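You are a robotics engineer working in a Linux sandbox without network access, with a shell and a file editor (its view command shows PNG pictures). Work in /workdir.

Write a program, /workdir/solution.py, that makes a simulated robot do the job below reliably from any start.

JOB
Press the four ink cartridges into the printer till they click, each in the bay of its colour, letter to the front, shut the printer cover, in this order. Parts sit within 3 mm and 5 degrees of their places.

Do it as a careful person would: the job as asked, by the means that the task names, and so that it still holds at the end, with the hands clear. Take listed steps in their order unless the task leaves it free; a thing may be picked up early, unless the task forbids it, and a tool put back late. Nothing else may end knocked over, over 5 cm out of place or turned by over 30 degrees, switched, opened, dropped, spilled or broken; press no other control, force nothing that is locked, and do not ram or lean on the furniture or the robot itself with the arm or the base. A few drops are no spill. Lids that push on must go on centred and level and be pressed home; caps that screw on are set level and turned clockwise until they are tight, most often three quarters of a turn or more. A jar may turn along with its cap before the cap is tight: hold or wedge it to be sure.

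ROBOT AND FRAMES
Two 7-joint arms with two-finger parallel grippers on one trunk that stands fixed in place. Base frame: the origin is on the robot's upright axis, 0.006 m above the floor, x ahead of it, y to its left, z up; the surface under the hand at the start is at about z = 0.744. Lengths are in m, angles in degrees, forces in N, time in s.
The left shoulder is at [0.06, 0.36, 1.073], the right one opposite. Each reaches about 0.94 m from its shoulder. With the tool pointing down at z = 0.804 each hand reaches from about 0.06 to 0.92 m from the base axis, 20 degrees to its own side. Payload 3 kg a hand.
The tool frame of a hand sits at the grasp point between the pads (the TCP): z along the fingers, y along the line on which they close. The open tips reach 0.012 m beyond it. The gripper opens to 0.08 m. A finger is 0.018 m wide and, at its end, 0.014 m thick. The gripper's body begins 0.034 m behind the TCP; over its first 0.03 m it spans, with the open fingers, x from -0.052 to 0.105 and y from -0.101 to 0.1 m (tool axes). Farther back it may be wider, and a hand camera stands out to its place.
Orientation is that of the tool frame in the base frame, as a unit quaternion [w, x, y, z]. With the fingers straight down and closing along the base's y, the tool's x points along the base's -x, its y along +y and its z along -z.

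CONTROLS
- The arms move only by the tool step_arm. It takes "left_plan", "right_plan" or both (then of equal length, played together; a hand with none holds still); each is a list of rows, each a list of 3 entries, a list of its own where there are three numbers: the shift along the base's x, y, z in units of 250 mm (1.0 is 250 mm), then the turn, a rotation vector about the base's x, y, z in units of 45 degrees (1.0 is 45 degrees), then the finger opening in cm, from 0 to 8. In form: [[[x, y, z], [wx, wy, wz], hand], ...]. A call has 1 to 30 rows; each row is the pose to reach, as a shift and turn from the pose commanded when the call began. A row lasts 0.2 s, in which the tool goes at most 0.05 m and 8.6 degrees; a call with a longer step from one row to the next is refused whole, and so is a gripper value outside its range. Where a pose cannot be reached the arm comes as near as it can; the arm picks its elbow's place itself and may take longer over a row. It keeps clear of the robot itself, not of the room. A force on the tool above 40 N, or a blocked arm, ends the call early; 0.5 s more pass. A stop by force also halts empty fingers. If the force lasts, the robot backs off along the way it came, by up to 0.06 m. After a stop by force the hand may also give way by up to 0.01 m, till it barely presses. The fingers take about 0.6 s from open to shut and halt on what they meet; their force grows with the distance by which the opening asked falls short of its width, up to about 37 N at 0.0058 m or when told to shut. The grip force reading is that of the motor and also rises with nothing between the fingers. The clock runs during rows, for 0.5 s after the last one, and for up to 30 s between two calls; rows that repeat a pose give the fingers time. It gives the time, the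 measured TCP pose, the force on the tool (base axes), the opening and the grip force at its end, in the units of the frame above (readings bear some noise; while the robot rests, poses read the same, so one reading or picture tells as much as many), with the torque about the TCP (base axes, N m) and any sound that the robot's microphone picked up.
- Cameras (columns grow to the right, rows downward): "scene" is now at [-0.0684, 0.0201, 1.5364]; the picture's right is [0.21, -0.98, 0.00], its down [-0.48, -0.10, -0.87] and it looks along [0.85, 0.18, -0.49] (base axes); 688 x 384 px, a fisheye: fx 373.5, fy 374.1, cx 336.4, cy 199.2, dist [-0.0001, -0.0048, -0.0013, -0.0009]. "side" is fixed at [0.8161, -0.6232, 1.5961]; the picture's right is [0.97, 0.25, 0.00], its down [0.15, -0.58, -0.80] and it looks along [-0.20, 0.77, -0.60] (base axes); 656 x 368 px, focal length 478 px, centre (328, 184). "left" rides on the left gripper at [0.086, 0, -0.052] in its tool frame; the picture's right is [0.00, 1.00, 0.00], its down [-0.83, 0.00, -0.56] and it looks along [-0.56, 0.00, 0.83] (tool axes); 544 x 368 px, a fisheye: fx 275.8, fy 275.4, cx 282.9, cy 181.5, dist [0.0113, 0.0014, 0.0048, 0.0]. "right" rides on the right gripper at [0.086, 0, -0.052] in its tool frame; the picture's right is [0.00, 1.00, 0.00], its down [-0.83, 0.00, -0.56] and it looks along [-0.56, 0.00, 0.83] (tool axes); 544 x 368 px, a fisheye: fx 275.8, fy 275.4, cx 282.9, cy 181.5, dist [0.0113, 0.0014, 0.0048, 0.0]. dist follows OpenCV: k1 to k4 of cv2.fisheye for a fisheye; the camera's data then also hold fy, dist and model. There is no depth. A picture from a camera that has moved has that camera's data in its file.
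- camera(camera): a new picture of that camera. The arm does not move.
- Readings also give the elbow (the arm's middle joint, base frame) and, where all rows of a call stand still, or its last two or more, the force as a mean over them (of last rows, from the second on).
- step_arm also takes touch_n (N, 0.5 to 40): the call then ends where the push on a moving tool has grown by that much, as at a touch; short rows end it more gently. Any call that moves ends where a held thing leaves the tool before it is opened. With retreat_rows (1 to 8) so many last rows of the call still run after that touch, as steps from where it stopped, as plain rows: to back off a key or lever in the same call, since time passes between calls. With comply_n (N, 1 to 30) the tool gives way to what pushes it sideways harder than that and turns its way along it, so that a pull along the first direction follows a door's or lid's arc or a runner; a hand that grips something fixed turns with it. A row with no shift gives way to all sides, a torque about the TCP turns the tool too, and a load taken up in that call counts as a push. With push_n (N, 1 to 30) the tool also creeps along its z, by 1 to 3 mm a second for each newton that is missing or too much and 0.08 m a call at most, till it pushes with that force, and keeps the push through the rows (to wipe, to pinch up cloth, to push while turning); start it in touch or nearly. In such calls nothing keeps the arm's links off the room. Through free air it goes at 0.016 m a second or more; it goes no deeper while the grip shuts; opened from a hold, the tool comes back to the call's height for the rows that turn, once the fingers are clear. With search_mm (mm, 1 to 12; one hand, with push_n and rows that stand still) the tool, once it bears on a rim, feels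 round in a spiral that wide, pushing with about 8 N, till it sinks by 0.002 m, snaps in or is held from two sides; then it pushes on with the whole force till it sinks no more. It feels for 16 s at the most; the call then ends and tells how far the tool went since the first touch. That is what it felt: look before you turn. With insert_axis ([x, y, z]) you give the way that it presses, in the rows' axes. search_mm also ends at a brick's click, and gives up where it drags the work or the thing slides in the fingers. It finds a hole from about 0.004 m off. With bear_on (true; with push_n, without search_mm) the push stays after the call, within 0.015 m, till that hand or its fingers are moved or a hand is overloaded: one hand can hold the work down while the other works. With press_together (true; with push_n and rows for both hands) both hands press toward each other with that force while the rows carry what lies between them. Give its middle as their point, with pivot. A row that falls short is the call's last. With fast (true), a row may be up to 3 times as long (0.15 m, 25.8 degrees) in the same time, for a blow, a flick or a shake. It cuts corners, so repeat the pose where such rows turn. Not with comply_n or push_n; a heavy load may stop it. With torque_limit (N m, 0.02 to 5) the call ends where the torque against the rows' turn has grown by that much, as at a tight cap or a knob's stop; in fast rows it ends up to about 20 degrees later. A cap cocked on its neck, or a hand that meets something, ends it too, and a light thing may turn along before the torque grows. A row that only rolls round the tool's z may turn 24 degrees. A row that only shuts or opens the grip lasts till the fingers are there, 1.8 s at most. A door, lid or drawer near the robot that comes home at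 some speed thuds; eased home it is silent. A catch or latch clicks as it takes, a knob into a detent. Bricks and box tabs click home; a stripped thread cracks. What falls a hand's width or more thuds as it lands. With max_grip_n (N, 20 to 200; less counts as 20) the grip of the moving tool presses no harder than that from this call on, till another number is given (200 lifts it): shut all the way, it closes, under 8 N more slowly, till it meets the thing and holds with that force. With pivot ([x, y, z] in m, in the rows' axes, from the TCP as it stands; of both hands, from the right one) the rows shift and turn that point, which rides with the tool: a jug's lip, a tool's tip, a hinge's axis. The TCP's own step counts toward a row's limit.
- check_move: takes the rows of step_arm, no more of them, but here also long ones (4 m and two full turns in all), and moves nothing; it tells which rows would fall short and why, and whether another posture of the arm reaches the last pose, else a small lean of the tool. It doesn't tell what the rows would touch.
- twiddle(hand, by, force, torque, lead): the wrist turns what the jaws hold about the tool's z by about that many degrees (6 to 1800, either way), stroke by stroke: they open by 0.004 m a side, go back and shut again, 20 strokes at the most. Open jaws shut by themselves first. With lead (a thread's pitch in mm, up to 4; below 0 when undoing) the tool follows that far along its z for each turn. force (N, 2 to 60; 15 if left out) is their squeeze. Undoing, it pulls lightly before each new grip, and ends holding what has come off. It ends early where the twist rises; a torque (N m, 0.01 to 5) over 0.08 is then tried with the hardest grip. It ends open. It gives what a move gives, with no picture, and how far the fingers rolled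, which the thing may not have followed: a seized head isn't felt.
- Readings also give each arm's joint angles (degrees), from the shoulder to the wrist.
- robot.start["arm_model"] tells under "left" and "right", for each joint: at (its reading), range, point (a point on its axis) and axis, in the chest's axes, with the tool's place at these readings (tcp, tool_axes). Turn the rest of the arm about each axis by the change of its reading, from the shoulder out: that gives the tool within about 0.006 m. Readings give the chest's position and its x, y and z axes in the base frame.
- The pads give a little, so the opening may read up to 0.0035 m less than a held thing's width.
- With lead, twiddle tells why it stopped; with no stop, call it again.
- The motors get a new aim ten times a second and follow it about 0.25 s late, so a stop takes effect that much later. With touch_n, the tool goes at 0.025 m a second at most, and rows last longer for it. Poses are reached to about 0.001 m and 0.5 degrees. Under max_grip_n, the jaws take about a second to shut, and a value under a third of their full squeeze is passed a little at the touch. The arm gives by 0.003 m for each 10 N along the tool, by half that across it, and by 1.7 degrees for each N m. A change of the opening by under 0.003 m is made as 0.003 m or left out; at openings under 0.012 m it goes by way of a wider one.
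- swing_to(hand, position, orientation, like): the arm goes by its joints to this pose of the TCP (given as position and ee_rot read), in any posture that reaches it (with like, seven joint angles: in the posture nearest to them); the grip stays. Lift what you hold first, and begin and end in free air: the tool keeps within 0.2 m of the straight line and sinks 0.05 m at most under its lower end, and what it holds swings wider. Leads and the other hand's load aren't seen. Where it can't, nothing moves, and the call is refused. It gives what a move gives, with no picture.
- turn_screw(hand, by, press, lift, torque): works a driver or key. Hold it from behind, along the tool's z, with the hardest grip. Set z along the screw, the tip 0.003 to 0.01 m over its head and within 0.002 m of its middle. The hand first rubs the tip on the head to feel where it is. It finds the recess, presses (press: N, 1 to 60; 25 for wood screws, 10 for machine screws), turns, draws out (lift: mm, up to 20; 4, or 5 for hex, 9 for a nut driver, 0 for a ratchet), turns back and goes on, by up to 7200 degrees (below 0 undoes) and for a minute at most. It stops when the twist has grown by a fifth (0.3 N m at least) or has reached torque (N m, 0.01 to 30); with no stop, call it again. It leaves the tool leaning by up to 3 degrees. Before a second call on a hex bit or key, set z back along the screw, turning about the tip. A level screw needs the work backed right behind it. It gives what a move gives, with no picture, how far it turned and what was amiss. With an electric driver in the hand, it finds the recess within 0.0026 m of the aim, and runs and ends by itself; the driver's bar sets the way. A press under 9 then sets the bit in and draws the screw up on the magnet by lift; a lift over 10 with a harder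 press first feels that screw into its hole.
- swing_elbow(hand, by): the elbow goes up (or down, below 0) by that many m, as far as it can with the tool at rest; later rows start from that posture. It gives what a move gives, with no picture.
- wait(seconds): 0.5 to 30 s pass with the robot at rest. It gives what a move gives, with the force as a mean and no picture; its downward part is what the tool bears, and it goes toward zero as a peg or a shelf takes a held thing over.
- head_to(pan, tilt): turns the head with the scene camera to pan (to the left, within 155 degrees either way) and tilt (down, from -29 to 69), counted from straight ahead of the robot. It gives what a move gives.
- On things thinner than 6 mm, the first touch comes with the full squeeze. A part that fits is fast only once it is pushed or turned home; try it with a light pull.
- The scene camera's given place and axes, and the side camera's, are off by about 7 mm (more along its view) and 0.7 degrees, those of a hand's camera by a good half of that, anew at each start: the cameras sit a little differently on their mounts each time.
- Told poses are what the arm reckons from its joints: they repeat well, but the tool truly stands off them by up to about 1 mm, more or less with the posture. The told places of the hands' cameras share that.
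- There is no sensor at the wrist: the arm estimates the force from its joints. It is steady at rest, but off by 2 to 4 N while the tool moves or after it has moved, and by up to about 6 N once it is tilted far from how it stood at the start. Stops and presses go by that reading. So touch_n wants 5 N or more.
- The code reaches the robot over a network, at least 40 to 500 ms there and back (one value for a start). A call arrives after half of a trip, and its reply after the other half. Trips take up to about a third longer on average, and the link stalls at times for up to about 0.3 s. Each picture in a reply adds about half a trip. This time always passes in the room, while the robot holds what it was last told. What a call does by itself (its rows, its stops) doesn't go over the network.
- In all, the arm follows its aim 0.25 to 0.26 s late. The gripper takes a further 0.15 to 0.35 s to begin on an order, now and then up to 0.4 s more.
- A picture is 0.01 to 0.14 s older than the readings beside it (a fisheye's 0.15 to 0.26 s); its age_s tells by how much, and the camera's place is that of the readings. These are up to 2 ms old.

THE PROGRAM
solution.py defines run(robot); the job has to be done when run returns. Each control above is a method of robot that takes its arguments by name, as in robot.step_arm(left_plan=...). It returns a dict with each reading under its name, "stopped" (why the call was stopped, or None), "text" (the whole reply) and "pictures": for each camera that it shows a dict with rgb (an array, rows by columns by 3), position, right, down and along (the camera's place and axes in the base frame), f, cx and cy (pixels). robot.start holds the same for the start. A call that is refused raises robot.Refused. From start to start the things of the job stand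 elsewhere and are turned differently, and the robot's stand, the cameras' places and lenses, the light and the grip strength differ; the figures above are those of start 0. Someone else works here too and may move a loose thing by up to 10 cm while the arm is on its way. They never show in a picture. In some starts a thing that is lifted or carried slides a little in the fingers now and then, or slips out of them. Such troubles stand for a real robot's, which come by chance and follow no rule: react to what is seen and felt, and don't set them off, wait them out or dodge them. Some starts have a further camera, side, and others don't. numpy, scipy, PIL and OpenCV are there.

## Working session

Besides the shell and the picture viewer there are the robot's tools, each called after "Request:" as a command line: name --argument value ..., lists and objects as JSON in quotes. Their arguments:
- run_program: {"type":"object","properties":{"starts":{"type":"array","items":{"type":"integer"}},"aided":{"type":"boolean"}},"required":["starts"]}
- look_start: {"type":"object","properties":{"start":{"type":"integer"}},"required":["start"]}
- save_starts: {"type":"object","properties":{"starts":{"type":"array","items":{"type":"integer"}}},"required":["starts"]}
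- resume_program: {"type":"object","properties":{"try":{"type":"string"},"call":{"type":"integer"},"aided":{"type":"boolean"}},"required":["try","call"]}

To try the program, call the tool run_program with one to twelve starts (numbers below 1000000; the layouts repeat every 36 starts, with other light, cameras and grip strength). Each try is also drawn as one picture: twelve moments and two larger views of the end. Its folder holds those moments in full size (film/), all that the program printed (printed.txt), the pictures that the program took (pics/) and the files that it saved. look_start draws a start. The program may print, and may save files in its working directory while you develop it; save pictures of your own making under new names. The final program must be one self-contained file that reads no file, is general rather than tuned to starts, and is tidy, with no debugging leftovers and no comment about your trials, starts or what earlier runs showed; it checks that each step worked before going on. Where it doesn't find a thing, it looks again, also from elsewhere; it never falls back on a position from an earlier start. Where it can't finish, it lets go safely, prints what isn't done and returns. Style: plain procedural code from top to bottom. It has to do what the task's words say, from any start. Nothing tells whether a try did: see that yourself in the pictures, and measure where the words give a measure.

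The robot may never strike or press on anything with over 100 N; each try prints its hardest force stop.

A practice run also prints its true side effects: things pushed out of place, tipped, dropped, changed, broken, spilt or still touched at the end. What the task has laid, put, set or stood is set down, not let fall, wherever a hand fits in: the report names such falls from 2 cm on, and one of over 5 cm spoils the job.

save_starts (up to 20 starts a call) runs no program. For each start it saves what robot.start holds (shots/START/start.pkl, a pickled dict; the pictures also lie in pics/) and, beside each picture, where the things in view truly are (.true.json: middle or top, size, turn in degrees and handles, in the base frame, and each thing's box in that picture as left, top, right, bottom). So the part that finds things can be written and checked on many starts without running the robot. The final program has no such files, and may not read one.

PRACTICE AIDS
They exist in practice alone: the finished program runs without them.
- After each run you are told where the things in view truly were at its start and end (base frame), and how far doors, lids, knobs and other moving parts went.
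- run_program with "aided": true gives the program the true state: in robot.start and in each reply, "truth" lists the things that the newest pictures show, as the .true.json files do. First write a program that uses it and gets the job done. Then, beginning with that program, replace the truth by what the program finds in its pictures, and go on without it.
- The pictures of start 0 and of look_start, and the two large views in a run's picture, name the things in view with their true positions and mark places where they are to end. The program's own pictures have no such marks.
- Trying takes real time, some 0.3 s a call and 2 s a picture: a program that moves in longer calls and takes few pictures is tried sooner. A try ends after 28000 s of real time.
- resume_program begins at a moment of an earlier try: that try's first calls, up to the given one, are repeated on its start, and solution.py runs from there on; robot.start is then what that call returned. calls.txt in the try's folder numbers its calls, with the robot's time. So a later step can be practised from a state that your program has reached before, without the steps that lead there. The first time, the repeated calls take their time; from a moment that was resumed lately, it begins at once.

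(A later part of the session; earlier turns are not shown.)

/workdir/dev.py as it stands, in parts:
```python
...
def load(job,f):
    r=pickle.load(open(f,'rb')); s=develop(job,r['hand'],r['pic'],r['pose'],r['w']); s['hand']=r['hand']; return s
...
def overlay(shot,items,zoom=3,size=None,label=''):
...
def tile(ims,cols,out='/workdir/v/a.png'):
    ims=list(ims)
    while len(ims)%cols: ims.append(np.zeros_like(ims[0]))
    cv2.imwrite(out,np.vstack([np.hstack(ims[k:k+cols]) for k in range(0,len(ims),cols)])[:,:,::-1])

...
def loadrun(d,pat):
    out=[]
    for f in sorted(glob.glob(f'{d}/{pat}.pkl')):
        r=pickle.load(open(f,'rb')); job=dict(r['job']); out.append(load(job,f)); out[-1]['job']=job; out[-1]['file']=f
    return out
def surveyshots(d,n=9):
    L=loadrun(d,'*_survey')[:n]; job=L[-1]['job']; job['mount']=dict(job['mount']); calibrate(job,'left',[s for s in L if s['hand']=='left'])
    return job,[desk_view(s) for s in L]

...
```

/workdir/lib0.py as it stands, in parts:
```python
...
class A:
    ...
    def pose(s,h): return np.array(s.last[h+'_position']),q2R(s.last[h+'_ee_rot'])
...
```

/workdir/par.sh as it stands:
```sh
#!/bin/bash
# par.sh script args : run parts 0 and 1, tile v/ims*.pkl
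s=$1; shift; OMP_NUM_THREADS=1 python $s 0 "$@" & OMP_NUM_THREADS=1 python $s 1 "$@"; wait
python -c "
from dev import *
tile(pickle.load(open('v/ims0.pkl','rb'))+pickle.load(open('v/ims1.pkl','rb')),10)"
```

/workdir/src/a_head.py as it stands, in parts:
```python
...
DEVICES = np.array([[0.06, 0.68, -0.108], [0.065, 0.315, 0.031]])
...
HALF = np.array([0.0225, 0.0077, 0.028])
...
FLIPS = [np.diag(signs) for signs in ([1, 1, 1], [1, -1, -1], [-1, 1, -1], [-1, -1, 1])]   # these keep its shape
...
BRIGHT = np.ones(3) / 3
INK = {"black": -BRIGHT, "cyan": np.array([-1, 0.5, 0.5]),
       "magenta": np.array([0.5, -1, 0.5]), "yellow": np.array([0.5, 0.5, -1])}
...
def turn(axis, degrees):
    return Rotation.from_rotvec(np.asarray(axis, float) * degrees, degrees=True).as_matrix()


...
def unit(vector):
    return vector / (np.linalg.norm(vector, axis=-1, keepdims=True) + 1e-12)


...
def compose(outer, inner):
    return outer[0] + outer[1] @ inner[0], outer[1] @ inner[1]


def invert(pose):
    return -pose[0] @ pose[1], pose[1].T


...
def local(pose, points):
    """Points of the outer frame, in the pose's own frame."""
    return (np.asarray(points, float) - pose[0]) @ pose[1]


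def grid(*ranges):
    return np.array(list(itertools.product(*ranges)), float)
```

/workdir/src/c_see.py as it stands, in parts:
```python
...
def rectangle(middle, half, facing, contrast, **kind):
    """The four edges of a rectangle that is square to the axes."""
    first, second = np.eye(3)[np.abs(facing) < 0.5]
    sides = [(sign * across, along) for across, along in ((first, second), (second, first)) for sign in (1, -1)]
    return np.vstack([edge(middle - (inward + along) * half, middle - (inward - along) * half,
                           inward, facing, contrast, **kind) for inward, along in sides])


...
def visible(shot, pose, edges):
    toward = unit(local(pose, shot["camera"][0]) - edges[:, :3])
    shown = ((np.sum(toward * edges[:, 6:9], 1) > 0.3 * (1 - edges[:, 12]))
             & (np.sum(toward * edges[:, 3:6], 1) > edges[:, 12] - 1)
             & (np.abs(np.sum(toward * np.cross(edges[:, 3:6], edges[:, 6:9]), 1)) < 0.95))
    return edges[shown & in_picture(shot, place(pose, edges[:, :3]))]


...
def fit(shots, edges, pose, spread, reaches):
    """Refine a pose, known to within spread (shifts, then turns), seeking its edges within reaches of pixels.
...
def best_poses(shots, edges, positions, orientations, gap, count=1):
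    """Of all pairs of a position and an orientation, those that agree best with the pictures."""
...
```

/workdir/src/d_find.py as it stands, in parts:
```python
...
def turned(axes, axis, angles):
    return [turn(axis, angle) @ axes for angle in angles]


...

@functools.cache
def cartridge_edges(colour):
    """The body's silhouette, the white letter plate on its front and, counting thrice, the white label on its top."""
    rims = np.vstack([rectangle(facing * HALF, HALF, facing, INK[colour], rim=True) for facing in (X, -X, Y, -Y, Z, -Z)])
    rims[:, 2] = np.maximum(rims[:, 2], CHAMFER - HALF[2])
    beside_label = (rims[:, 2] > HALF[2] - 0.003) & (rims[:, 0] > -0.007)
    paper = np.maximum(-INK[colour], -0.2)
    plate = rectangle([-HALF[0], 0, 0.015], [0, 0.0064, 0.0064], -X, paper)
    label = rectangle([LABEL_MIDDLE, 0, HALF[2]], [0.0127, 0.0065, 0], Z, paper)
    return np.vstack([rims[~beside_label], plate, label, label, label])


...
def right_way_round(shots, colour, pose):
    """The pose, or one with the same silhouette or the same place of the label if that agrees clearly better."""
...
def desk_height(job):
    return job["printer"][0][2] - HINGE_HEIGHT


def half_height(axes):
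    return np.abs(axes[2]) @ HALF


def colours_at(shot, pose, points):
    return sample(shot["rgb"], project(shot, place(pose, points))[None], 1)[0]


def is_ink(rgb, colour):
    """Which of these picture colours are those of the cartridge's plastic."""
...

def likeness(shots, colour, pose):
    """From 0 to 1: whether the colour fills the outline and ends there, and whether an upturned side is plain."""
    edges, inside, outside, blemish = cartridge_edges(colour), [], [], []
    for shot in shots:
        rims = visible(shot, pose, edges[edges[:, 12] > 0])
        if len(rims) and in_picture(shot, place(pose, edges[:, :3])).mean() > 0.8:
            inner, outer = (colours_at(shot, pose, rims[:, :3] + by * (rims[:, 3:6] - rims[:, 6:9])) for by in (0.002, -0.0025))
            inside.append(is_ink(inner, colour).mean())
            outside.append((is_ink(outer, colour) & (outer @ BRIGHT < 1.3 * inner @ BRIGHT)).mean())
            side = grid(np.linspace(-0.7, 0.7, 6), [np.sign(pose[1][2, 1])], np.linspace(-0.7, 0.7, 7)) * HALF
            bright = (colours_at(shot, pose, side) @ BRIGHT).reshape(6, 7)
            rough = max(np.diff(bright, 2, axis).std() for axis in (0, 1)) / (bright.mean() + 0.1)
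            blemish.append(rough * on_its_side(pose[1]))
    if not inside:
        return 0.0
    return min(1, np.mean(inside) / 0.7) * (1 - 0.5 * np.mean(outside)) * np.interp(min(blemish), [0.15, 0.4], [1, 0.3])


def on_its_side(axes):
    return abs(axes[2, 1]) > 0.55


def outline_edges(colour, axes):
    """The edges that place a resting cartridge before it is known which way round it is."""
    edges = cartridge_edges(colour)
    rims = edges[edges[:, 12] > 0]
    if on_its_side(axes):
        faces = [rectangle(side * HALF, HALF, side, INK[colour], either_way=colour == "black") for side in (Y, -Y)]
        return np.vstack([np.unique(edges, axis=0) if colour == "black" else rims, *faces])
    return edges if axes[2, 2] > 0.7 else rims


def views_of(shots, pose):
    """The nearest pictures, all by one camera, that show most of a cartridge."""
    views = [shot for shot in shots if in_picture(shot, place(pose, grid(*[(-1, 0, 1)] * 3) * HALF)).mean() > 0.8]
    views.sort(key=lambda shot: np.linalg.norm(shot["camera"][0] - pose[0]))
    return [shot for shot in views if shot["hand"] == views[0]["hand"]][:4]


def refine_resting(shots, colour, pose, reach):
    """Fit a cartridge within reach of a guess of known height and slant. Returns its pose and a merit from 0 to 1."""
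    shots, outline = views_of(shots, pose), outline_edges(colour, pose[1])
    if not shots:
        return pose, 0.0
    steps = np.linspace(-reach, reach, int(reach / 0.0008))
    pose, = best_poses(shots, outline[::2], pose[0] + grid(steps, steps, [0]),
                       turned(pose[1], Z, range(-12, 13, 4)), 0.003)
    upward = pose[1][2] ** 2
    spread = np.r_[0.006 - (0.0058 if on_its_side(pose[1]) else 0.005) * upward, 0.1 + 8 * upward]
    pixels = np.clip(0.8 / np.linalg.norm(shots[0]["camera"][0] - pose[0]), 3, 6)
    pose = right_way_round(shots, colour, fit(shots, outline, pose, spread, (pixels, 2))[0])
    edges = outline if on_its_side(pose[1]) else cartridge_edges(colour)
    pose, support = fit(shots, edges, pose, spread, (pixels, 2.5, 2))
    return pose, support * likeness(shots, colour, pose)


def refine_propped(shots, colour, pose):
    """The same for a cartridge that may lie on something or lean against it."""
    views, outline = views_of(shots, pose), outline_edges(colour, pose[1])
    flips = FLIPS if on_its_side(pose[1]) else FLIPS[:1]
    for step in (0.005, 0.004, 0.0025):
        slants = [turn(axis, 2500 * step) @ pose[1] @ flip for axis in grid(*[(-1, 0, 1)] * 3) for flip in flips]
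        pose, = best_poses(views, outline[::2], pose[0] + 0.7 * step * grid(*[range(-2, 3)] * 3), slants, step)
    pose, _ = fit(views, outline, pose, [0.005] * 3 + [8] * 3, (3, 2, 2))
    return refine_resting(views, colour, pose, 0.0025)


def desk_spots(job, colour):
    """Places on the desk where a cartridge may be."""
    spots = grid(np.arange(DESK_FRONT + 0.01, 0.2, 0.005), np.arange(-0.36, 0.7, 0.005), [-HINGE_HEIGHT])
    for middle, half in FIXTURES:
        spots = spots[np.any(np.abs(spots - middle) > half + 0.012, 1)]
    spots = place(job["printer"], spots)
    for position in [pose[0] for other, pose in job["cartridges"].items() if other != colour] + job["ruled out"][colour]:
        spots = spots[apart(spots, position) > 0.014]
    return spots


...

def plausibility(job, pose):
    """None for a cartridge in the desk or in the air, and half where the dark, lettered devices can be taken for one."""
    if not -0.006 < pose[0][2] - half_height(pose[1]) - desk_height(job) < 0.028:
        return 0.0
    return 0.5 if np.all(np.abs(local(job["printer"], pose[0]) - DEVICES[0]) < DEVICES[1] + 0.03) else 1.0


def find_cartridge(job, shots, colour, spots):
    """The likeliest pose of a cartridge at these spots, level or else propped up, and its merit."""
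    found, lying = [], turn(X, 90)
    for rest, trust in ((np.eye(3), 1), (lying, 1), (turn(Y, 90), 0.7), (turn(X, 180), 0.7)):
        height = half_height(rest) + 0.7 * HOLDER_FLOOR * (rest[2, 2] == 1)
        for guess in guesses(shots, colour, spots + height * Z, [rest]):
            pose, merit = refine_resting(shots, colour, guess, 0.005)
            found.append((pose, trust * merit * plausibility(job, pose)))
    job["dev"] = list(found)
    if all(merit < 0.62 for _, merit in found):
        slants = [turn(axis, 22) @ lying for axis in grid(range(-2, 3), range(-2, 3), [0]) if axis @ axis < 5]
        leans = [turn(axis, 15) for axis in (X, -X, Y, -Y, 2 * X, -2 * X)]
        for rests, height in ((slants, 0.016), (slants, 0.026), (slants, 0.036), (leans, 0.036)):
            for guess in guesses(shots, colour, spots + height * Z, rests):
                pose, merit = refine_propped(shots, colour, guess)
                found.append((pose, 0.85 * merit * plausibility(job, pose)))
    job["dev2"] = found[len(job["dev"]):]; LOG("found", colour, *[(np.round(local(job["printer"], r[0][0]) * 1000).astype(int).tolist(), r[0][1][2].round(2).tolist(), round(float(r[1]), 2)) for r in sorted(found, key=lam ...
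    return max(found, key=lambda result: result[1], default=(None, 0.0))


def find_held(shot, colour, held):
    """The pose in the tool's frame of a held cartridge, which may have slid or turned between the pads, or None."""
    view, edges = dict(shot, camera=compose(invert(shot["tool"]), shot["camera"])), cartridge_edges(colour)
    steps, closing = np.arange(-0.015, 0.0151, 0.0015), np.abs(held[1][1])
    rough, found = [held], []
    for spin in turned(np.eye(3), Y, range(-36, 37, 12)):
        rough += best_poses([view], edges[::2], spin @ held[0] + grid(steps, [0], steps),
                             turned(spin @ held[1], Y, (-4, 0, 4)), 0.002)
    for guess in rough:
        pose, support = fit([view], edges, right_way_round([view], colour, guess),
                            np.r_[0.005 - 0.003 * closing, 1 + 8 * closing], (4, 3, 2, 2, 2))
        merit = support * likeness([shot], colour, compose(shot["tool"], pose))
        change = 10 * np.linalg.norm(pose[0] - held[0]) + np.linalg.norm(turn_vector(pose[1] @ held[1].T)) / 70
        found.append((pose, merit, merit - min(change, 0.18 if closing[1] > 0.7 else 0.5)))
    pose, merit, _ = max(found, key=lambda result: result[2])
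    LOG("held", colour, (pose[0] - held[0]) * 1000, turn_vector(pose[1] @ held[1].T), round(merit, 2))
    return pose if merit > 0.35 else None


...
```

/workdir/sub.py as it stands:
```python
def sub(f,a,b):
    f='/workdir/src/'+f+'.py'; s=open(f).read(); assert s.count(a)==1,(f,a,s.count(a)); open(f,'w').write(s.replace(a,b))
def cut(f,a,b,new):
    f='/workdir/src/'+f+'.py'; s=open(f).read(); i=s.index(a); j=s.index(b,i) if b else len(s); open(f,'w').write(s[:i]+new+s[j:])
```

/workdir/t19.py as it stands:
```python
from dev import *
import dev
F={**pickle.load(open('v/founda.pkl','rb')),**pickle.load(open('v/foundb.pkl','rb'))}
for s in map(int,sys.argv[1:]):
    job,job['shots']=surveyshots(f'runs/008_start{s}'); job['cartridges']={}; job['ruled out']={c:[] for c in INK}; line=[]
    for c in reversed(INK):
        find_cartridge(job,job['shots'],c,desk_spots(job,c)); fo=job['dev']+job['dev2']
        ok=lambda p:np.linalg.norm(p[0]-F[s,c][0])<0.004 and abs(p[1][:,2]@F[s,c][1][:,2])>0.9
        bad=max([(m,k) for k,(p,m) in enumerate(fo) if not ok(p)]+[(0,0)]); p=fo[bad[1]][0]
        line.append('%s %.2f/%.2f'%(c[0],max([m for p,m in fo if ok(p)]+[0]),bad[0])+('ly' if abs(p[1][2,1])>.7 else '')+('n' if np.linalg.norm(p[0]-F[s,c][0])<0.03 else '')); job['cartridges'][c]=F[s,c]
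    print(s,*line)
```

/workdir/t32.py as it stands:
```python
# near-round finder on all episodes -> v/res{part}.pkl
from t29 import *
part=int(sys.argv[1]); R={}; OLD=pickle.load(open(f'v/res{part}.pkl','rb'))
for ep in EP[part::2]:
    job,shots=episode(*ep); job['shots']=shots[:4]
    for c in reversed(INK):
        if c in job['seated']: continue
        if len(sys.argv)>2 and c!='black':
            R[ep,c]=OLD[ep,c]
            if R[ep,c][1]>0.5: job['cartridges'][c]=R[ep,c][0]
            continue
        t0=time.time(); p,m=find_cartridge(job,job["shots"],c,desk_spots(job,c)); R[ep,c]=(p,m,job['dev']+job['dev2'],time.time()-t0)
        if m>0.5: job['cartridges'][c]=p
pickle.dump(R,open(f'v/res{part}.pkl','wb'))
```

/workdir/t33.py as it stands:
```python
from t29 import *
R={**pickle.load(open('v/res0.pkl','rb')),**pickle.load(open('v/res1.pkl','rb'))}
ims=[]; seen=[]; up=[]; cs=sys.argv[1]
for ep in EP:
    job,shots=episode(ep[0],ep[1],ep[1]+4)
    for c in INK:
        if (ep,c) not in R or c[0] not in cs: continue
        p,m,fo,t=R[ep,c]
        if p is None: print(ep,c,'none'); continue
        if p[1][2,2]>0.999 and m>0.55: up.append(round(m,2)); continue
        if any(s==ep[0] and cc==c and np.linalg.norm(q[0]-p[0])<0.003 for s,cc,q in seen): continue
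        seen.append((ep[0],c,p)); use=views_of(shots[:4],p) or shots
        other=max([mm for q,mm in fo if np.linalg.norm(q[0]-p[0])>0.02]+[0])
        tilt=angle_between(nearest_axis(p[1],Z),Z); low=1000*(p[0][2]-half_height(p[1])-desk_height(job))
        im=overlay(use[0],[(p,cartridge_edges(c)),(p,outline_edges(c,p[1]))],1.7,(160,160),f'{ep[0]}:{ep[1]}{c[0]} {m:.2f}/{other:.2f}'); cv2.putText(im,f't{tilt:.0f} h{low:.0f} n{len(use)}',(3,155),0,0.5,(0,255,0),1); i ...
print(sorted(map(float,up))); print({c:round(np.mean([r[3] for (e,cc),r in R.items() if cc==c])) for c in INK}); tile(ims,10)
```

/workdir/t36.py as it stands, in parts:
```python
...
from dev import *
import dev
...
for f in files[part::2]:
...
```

View /workdir/v/a.png

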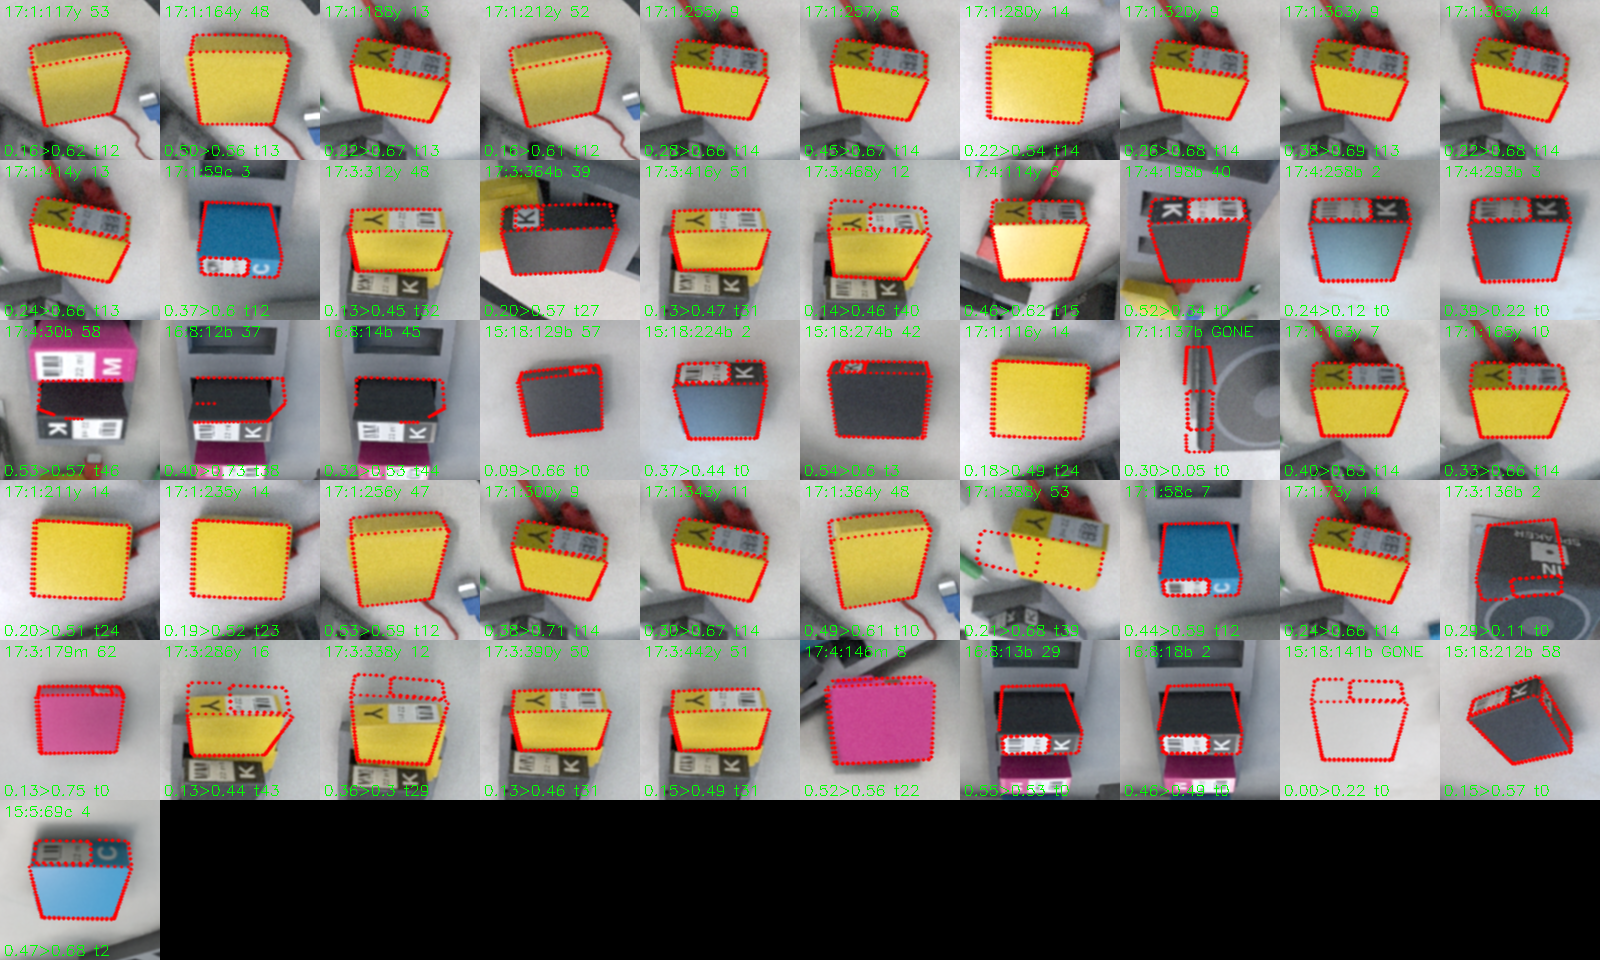

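```bash
cd /workdir && python - <<'E'
from sub import *
sub('d_find','np.unique(edges, axis=0) if colour == "black" else rims, *faces','np.unique(edges, axis=0), *faces')
sub('d_find','''    rims = edges[edges[:, 12] > 0]
    if on_its_side(axes):''','''    if on_its_side(axes):''')
sub('d_find','return edges if axes[2, 2] > 0.7 else rims','return edges if axes[2, 2] > 0.7 else edges[edges[:, 12] > 0]')
cut('d_find','def likeness','def on_its_side','''def roughness(shot, pose):
    """How uneven the colour of a cartridge's upturned wide face looks; 1 if that is not in sight."""
    side = np.sign(pose[1][2, 1])
    if side * unit(local(pose, shot["camera"][0]))[1] < 0.35:
        return 1.0
    points = grid(np.linspace(-0.7, 0.7, 6), [side], np.linspace(-0.7, 0.7, 7)) * HALF
    bright = (colours_at(shot, pose, points) @ BRIGHT).reshape(6, 7)
    return max(np.diff(bright, 2, axis).std() for axis in (0, 1)) / (bright.mean() + 0.1)


def likeness(shots, colour, pose):
    """From 0 to 1: whether the colour fills a cartridge's outline and ends there."""
    edges, inside, outside = cartridge_edges(colour), [], []
    for shot in shots:
        rims = visible(shot, pose, edges[edges[:, 12] > 0])
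        if len(rims):
            inward = rims[:, 3:6] - rims[:, 6:9]
            inner, outer = (colours_at(shot, pose, rims[:, :3] + by * inward) for by in (0.002, -0.0025))
            inside.append(is_ink(inner, colour).mean())
            outside.append((is_ink(outer, colour) & (outer @ BRIGHT < 1.3 * inner @ BRIGHT)).mean())
    return min(1, np.mean(inside) / 0.7) * (1 - 0.5 * np.mean(outside)) if inside else 0.0


''')
sub('d_find','''    pose, support = fit(shots, edges, pose, spread, (pixels, 2.5, 2))
''','''    pose, support = fit(shots, edges, pose, spread, (pixels, 2.5, 2))
    if on_its_side(pose[1]):
        support *= np.interp(min(roughness(shot, pose) for shot in shots), [0.15, 0.4], [1, 0.3])
''')
E
time ./par.sh t36.py 017 016 015; cat t22.py
```

```text
111 fine
111 fine
from dev import *
import dev
for d in sorted(glob.glob('runs/014_*')):
    line=[]
    def L(_,c,dp,r,m): line.append(f"{os.path.basename(shot['file'])[:2]}{c[0]}{m:.2f}"+(f"({dp[0]:.0f},{dp[2]:.0f},{r.round()})" if np.linalg.norm(dp)>2.5 or np.linalg.norm(r)>3 else ''))
    dev.LOG=L
    for shot in loadrun(d,'*_look_in_hand'):
        h=shot['job']['held']; find_held(shot,shot['job']['colour'],(h[0]*[1,0,1],squared(h[1],Y)))
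    print(d[5:],*line)
real	2m20.491s
user	4m21.672s
sys	0m0.462s
```

View /workdir/v/a.png

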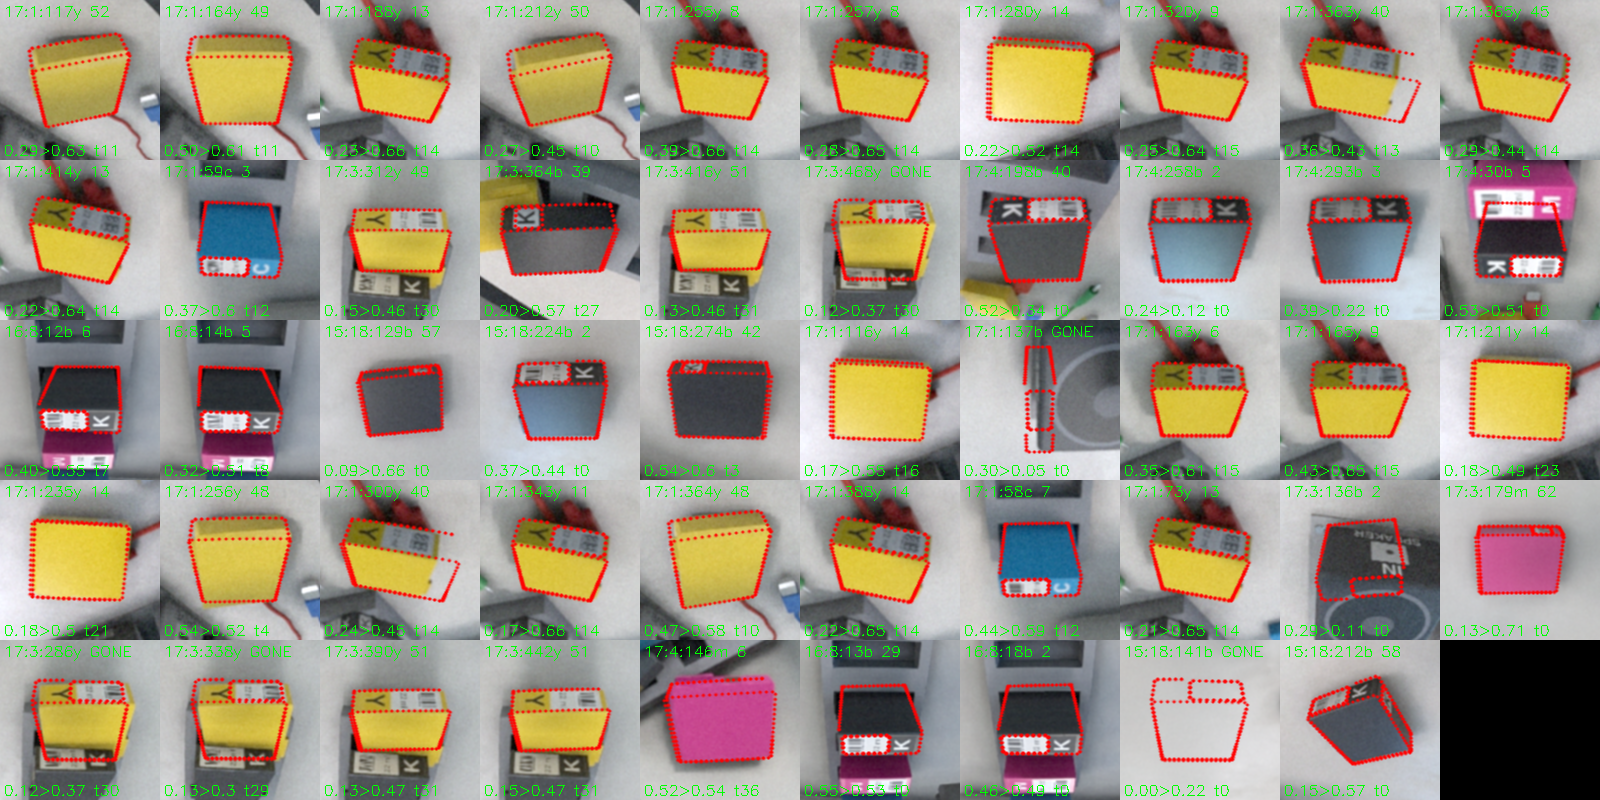

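```bash
cd /workdir && python - <<'E'
from sub import *
cut('d_find','def refine_propped','def desk_spots','''def refine_propped(shots, colour, pose):
    """The same for a cartridge that may lie on something or lean against it, at any height and slant."""
    views, outline, alike = views_of(shots, pose), outline_edges(colour, pose[1]), [pose[1]]
    if on_its_side(pose[1]):
        alike = [pose[1] @ axes for flip in FLIPS for axes in turned(flip, Y, (0, 90))]
    for step in (0.005, 0.004, 0.0025):
        slants = [turn(axis, 2500 * step) @ axes for axis in grid(*[(-1, 0, 1)] * 3) for axes in alike]
        pose, = best_poses(views, outline[::2], pose[0] + 0.7 * step * grid(*[range(-2, 3)] * 3), slants, step)
        alike = [pose[1]]
    pose, _ = fit(views, outline, pose, [0.005] * 3 + [8] * 3, (3, 2, 2))
    return refine_resting(views, colour, pose, 0.0025)


''')
E
cat > t22.py <<'E'
# replay find_held, compare with the log of the run
from dev import *
import dev
for d in sorted(sum([glob.glob(f'runs/{r}_*') for r in sys.argv[1:]],[])):
    line=[]; log={int(l.split()[1][1:]):np.array(re.findall(r'-?\d+\.?\d*',l.split('held')[1]),float) for l in open(d+'/log.txt') if l.split()[2:3]==['held']}; n=0
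    def L(_,c,dp,r,m):
        k=int(os.path.basename(shot['file']).split('_')[0]); o=log[k]
        if np.abs(np.r_[dp,r]-o[:6]).max()>1.5 or m<0.45: line.append(f"{k}{c[0]} {np.r_[dp,r].round()} {m:.2f} was {o.round(2)};")
    dev.LOG=L
    for shot in loadrun(d,'*_look_in_hand'): find_held(shot,shot['job']['colour'],shot['job']['held']); n+=1
    print(d[5:],n,*line)
E
(OMP_NUM_THREADS=1 python t22.py 016 017 | sed 's/  */ /g' & OMP_NUM_THREADS=1 python t19.py 5 7 9 10 13 14 16 18 21 22 27 34; wait)
```

```text
016_start16 16 22b [ 0. 0. -1. -0. -16. 0.] 0.40 was [-0.5 0.2 3. 0.1 3. 0.2 0.14]; 33b [-0. 0. 0. -0. 0. 0.] 0.40 was [-0.4 0. 0.4 -0.1 0.3 0. 0.4];
016_start18 16 36b [ 0. 0. -0. -0. 0. 0.] 0.43 was [ 0.3 0. -0.1 -0.1 0.4 0. 0.43];
016_start27 14
016_start34 13 34b [ 0. 0. -0. -0. 0. 0.] 0.42 was [ 0.2 0. -0. -0.1 0.3 0. 0.42];
016_start5 16
016_start8 16
017_start1 9
017_start2 18
017_start3 11
017_start4 26 297b [-0. 0. 0. -0. 0. 0.] 0.42 was [-0.4 0.1 0.3 -0.1 0. 0.1 0.42];
5 y 0.69/0.33lyn m 0.70/0.28n c 0.76/0.23n b 0.57/0.38n
7 y 0.79/0.19 m 0.83/0.24n c 0.77/0.15n b 0.63/0.30
9 y 0.77/0.20n m 0.65/0.30n c 0.68/0.11n b 0.61/0.34lyn
10 y 0.81/0.24n m 0.82/0.40n c 0.81/0.26n b 0.64/0.15
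13 y 0.87/0.17n m 0.79/0.25n c 0.72/0.15n b 0.72/0.29
14 y 0.88/0.34lyn m 0.83/0.28n c 0.75/0.28n b 0.60/0.35n
16 y 0.80/0.21n m 0.87/0.18n c 0.78/0.25n b 0.74/0.19
18 y 0.88/0.27n m 0.82/0.28n c 0.83/0.18n b 0.83/0.30lyn
21 y 0.85/0.24 m 0.83/0.24n c 0.79/0.16n b 0.68/0.42n
22 y 0.91/0.39n m 0.78/0.41n c 0.61/0.48n b 0.59/0.44n
27 y 0.82/0.20n m 0.79/0.20n c 0.69/0.20n b 0.93/0.29
34 y 0.70/0.29n m 0.59/0.26n c 0.75/0.70 b 0.69/0.40n
```

```bash
cd /workdir && python - <<'E'
from dev import *
F={**pickle.load(open('v/founda.pkl','rb')),**pickle.load(open('v/foundb.pkl','rb'))}
job,job['shots']=surveyshots('runs/008_start34'); job['cartridges']={c:F[34,c] for c in ('yellow','magenta')}; job['ruled out']={c:[] for c in INK}; c='cyan'
find_cartridge(job,job['shots'],c,desk_spots(job,c)); ims=[]
for p,m in job['dev']:
    if m>0.5 and np.linalg.norm(p[0]-F[34,c][0])>0.02:
        v=views_of(job['shots'],p); print(local(job['printer'],p[0]),p[1][2],m,len(v)); ims.append(overlay((v or job['shots'])[0],[(p,outline_edges(c,p[1]))],2,(400,400)))
for n in (22,33):
    sh=loadrun('runs/016_start16',f'{n}_*')[0]; h=find_held(sh,'black',sh['job']['held']); ims.append(overlay(sh,[(compose(sh['tool'],h),cartridge_edges('black'))],2,(400,400)))
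tile(ims,len(ims))
E
```

```text
[-0.13  0.63 -0.11] [ 0. -0. -1.] 0.7 0
```

View /workdir/v/a.png

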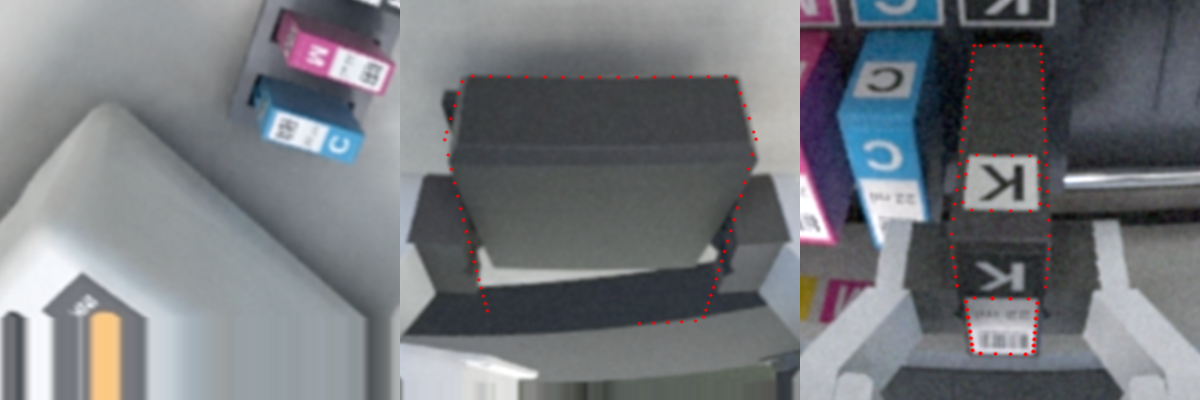

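```bash
cd /workdir && python - <<'E'
from sub import *
sub('d_find','''    pose = right_way_round(shots, colour, fit(shots, outline, pose, spread, (pixels, 2))[0])
    edges = outline if on_its_side(pose[1]) else cartridge_edges(colour)
    pose, support = fit(shots, edges, pose, spread, (pixels, 2.5, 2))
''','''    pose = right_way_round(shots, colour, fit(shots, outline, pose, spread, (pixels, 2))[0])
    pose, support = fit(shots, cartridge_edges(colour, on_its_side(pose[1])), pose, spread, (pixels, 2.5, 2))
''')
sub('d_find','return pose, support * likeness(shots, colour, pose)','return pose, support * likeness(views_of(shots, pose), colour, pose)')
cut('d_find','''    edges = cartridge_edges(colour)
    if on_its_side(axes):''','def views_of','''    edges = cartridge_edges(colour, on_its_side(axes))
    return edges if on_its_side(axes) or axes[2, 2] > 0.7 else edges[edges[:, 12] > 0]


''')
sub('d_find','''def on_its_side(axes):
    return abs(axes[2, 1]) > 0.55


''','')
sub('d_find','''@functools.cache
def cartridge_edges(colour):
    """The body's silhouette, the white letter plate on its front and, counting thrice, the white label on its top."""
''','''def on_its_side(axes):
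    return abs(axes[2, 1]) > 0.55


@functools.cache
def cartridge_edges(colour, side_up=False):
    """The body's silhouette, the white letter plate on its front and the white label on its top.

    A wide face that is turned up to the light shows its own outline too; otherwise the label counts thrice.
    """
''')
sub('d_find','''    return np.vstack([rims[~beside_label], plate, label, label, label])''','''    faces = [rectangle(side * HALF, HALF, side, INK[colour], either_way=colour == "black") for side in (Y, -Y)]
    return np.vstack([rims[~beside_label], plate, label, *(faces if side_up else [label, label])])''')
sub('d_find','''    view, edges = dict(shot, camera=compose(invert(shot["tool"]), shot["camera"])), cartridge_edges(colour)
''','''    view = dict(shot, camera=compose(invert(shot["tool"]), shot["camera"]))
    edges = cartridge_edges(colour, on_its_side(shot["tool"][1] @ held[1]))
''')
sub('d_find','merit > 0.35 else None','merit > 0.3 else None')
E
sed -i 's/m<0.45/m<0.4/' t22.py; (OMP_NUM_THREADS=1 python t22.py 016 017 | sed 's/  */ /g' & OMP_NUM_THREADS=1 python t22.py 015 | sed 's/  */ /g' ; wait); (OMP_NUM_THREADS=1 python t32.py 0 & OMP_NUM_THREADS=1 python t32.py 1; wait); python t33.py bcmy
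```

```text
016_start16 16 22b [ 3. -0. 4. -0. -0. 0.] 0.29 was [-0.5 0.2 3. 0.1 3. 0.2 0.14]; 27b [ 1. 1. -0. -0. 0. 1.] 0.59 was [ 0.8 1.2 -1. -0.3 2.1 0.3 0.64];
016_start18 16
016_start27 14
016_start34 13
016_start5 16 27y [-2. 0. 7. 0. -6. -1.] 0.67 was [-0.3 0.4 5.6 0.3 -0.6 -0.2 0.88];
016_start8 16
017_start1 9
017_start2 18
017_start3 11
017_start4 26 277y [-1. -0. 0. -0. -3. 0.] 0.52 was [-0.5 0.5 -0.5 -0.1 0.3 -0. 0.73]; 292b [-1. -1. -0. -0. -0. 1.] 0.49 was [ 0.5 -0.9 -2.1 0.3 2.8 0.7 0.57];
015_start13 16
015_start14 17
015_start16 29 21b [ 0. -0. 4. 0. 1. 0.] 0.40 was [-0.9 0.1 3.3 0.1 4.1 0.2 0.21]; 26b [-0. 0. -0. -0. 1. 1.] 0.69 was [-0.3 0.1 -0.4 -0.4 2.3 0.5 0.7]; 36b [ 1. 0. -0. 0. 1. 0.] 0.44 was [ 3.2 0.1 -1.3 -0.1 1.9 0.2 0.44]; 37b [-0. 0. 0. -0. -0. -0.] 0.49 was [-4.1 -0.1 1.7 0.1 -2.5 -0.1 0.49];
015_start18 47 126b [-1. -0. 2. 0. 1. 0.] 0.63 was [ 3.7 -0.2 10.8 0.1 21.5 -0. 0.69]; 127b [-0. -0. -0. 0. -0. -0.] 0.81 was [ -4.6 -0.2 -9.1 0.1 -20.7 0.1 0.87]; 128b [-0. -0. 0. 0. -0. 0.] 0.67 was [ 4.4 0.1 8.6 0.3 19.8 -0.1 0.76]; 209b [ 0. -0. -1. 0. -0. 0.] 0.65 was [ 1.7 0.1 4.6 -0. -18.2 0.2 0.59]; 210b [ 0. 0. -0. 0. -0. 0.] 0.60 was [-5.8 -0.7 -4.2 0.2 35.7 0.1 0.62]; 211b [ 3. 0. -0. 0. -15. 0.] 0.70 was [ 0.6 0.1 0.2 -1. 174.8 1. 0.54]; 237b [-1. 0. 1. -0. 2. -0.] 0.78 was [ 1. 0.3 5.2 -0.1 10.4 0.1 0.88]; 243b [ 1. 0. -1. -0. 0. 0.] 0.48 was [-3.1 0.1 -0.2 -0.2 8.5 0.2 0.49]; 244b [ 0. 0. -1. -0. -3. 0.] 0.36 was [ 2.4 0. 0.5 -0. -9.1 -0.1 0.44]; 247b [-0. -0. -0. 0. -0. -0.] 0.48 was [-3. -0.2 1.3 0.3 -2.1 -0.2 0.51]; 276b [-3. -0. 1. -0. -2. -0.] 0.52 was [-0. -0. -1.2 -0. 0.6 -0. 0.54]; 72b [-1. 0. 0. -0. 0. -0.] 0.79 was [ 0.2 0.2 5.5 -0. 10.5 0.1 0.86]; 73b [ 0. -0. -0. 0. -0. -0.] 0.89 was [ -1.6 0.1 -5.1 -0. -10.5 -0.1 0.9]; 74b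 [ 0. 0. -0. -0. -0. -0.] 0.82 was [ 1.6 -0.1 5.1 -0. 10.5 0. 0.87];
015_start22 15
015_start34 10
015_start5 18 28c [-0. -0. -2. 0. -0. -0.] 0.78 was [ -0.1 -0.2 -2.5 -170.2 0.2 57.3 0.78];
015_start9 22 26b [ 1. -1. 2. 0. 6. -0.] 0.74 was [ 2.8 -0.5 5.6 0.3 13.7 -0.1 0.8]; 27b [ 0. -0. 0. 0. 1. 0.] 0.84 was [-2.1 -0.1 -3.2 -0.1 -8. 0.2 0.87]; 57b [ 3. -0. -1. -0. 2. 0.] 0.39 was [ 5.1 0. -1.9 -0.1 2.9 0.1 0.38];
[0.62, 0.63, 0.63, 0.66, 0.67, 0.68, 0.68, 0.71, 0.71, 0.72, 0.75, 0.76, 0.76, 0.76, 0.77, 0.79, 0.8, 0.8, 0.8, 0.8, 0.8, 0.81, 0.82, 0.82, 0.82, 0.84, 0.87]
{'black': 25, 'cyan': 3, 'magenta': 7, 'yellow': 10}
```

```bash
cd /workdir && cp v/a.png v/b.png; python - <<'E'
from dev import *
ims=[]
for r,s,n in (('016',16,22),('016',5,27),('017',4,277),('015',18,211),('015',18,244),('015',9,26),('015',9,57),('017',4,292)):
    sh=loadrun(f'runs/{r}_start{s}',f'{n}_*')[0]; c=sh['job']['colour']; h=find_held(sh,c,sh['job']['held']) or sh['job']['held']; p=compose(sh['tool'],h)
    ims.append(overlay(sh,[(p,cartridge_edges(c,on_its_side(p[1])))],1,(200,200),f'{r}:{s}:{n}'))
tile(ims,8); a=cv2.imread('v/a.png'); b=cv2.imread('v/b.png'); cv2.imwrite('v/a.png',np.vstack([b,a]))
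E
```

```text
(no output)
```

View /workdir/v/a.png

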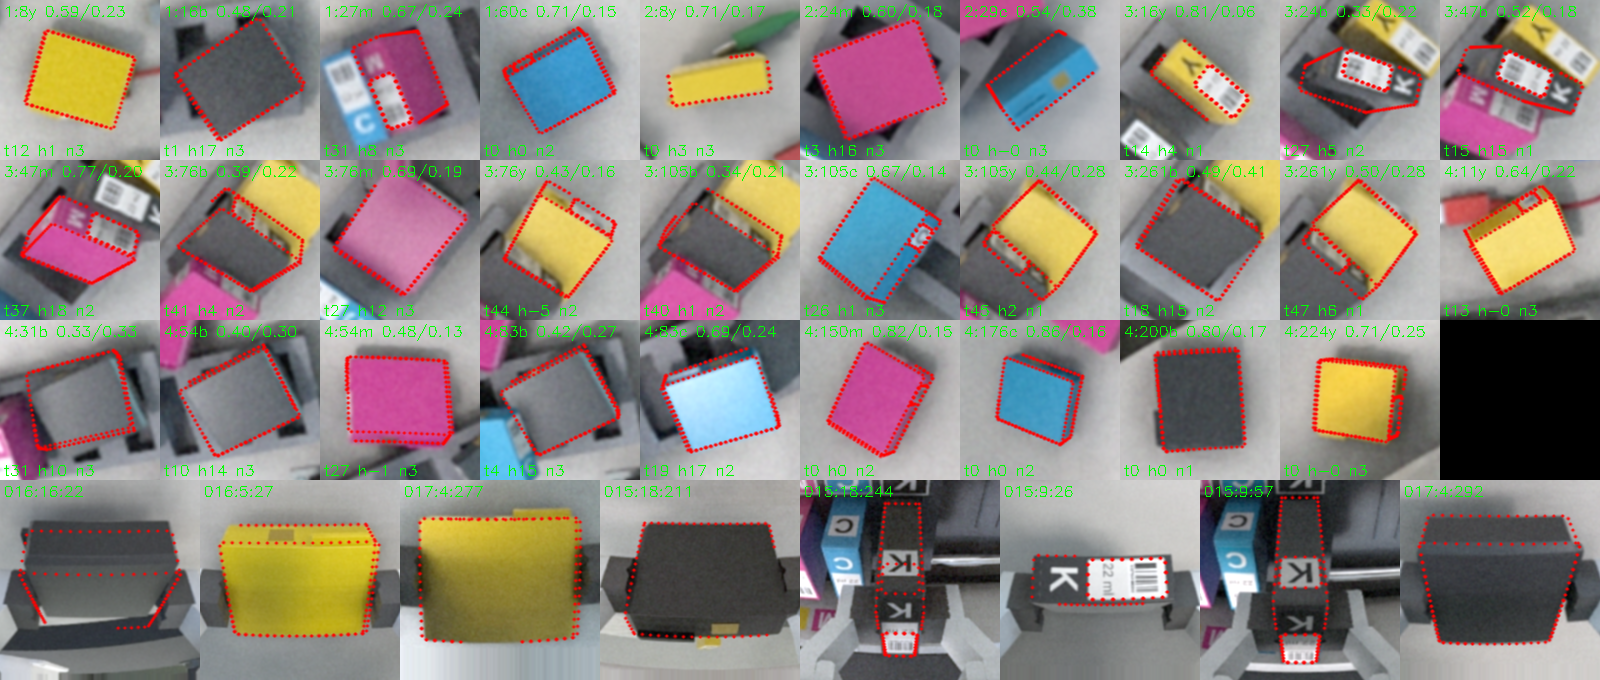

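```bash
cd /workdir && python - <<'E'
from sub import *
sub('d_find','either_way=colour == "black"','either_way=True')
E
(OMP_NUM_THREADS=1 python t22.py 016 | sed 's/  */ /g' & OMP_NUM_THREADS=1 python t22.py 017 | sed 's/  */ /g' ; wait) | grep ';'; sed -i "s/len(sys.argv)>2 and c!='black'/len(sys.argv)>2 and c[0] not in sys.argv[2]/" t32.py; (OMP_NUM_THREADS=1 python t32.py 0 cmy & OMP_NUM_THREADS=1 python t32.py 1 cmy; wait); python t33.py cmy
```

```text
017_start4 26 277y [-1. -0. 0. -0. -3. 0.] 0.52 was [-0.5 0.5 -0.5 -0.1 0.3 -0. 0.73]; 292b [-1. -1. -0. -0. -0. 1.] 0.49 was [ 0.5 -0.9 -2.1 0.3 2.8 0.7 0.57];
016_start16 16 22b [ 3. -0. 4. -0. -0. 0.] 0.29 was [-0.5 0.2 3. 0.1 3. 0.2 0.14]; 27b [ 1. 1. -0. -0. 0. 1.] 0.59 was [ 0.8 1.2 -1. -0.3 2.1 0.3 0.64];
016_start5 16 27y [-1. 0. 7. 0. -5. -0.] 0.67 was [-0.3 0.4 5.6 0.3 -0.6 -0.2 0.88];
[0.67, 0.68, 0.68, 0.71, 0.72, 0.75, 0.76, 0.76, 0.76, 0.77, 0.79, 0.8, 0.8, 0.8, 0.8, 0.8, 0.81, 0.82, 0.82, 0.82, 0.84, 0.87]
{'black': 25, 'cyan': 3, 'magenta': 7, 'yellow': 10}
```

View /workdir/v/a.png

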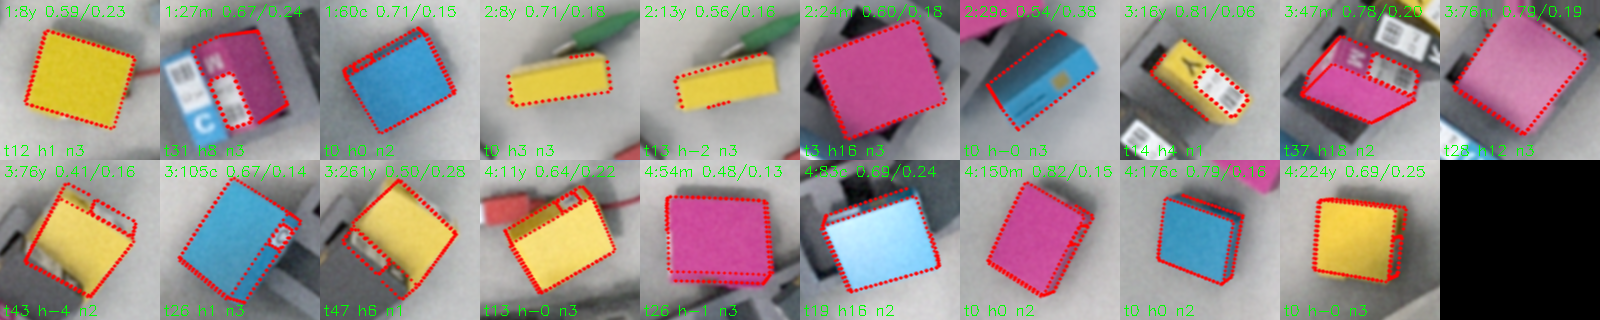

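```bash
cd /workdir && python - <<'E'
from sub import *
sub('d_find','cartridge_edges(colour, on_its_side(shot["tool"][1] @ held[1]))','cartridge_edges(colour, colour == "black" and on_its_side(shot["tool"][1] @ held[1]))')
cut('d_find','def plausibility','def find_cartridge','''def plausibility(job, pose):
    """From 0 to 1: less for an unsteady pose, and where the dark, lettered devices can be taken for a cartridge."""
    borne = -0.006 < pose[0][2] - half_height(pose[1]) - desk_height(job) < 0.028
    usual = on_its_side(pose[1]) or pose[1][2, 2] > 0.7
    at_devices = np.all(np.abs(local(job["printer"], pose[0]) - DEVICES[0]) < DEVICES[1] + 0.03)
    return borne * (1 if usual else 0.75) * (0.5 if at_devices else 1)


''')
sub('d_find','for rest, trust in ((np.eye(3), 1), (lying, 1), (turn(Y, 90), 0.7), (turn(X, 180), 0.7)):','for rest in (np.eye(3), lying, turn(Y, 90), turn(X, 180)):')
sub('d_find','trust * merit * plaus','merit * plaus')
E
cat runs/01[5-7]*/log.txt | grep " set " | sed 's/.* set //; s/\[.*, //; s/\]//' | awk '{printf "%s/%s ", $1,$2}'; python t24.py 017:3:177 017:3:178 >/dev/null 2>&1; cat t24.py
```

```text
4.1/9.6 4.1/10.1 0.7/4.3 2.5/4.0 1.6/1.8 0.8/0.8 0.5/-1.0 2.4/4.8 19.8/-0.2 4.0/10.0 0.9/2.8 1.8/6.5 1.1/2.8 3.1/8.2 2.9/8.8 -0.4/-1.7 1.5/2.9 4.3/0.7 0.2/-0.3 0.1/0.9 32.8/0.6 0.1/1.5 1.5/6.2 3.0/7.6 0.7/9.4 1.3/3.5 0.2/1.3 1.6/5.2 2.6/4.1 3.5/4.9 3.5/5.2 3.4/10.0 3.0/6.7 1.3/3.3 3.0/7.1 0.3/1.9 1.7/6.6 0.7/3.5 0.5/3.0 2.5/5.1 20.1/0.4 3.8/9.9 1.2/3.1 2.6/9.2 3.0/7.6 2.6/6.4 0.7/5.4 0.8/2.1 2.6/5.0 1.3/4.1 2.4/6.4 1.5/5.5 3.7/5.1 3.9/8.8 3.2/6.4 0.7/6.0 2.5/4.5 0.8/2.4 2.7/5.1 3.9/8.9 2.1/4.1 3.5/9.2 1.6/3.8 1.2/1.5 4.7/-0.4 1.2/1.9 1.5/1.9 7.0/0.0 0.6/-0.5 2.5/5.1 1.6/3.8 -0.3/-0.3 1.3/4.5 2.9/7.7 2.2/5.2 0.5/2.8 2.2/6.8 0.8/5.2 2.3/6.7 1.3/4.2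 1.6/5.1 5.0/2.3 0.4/3.1 from dev import *
import dev
ims=[]
for a in sys.argv[1:]:
    r,s,n=a.split(':'); sh=loadrun(f'runs/{r}_start{s}',f'{int(n):02d}_*')[0]; c=sh['job']['colour']; out=[]; dev.LOG=lambda *a:out.append(a)
    h=find_held(sh,c,sh['job']['held']) or sh['job']['held']
    ims.append(overlay(sh,[(compose(sh['tool'],h),cartridge_edges(c))],2,(440,400),f'{s}:{n} {out[0][4]:.2f} p{turn_vector(h[1]@DOWN)[1]:.1f}'))
tile(ims,4)
```

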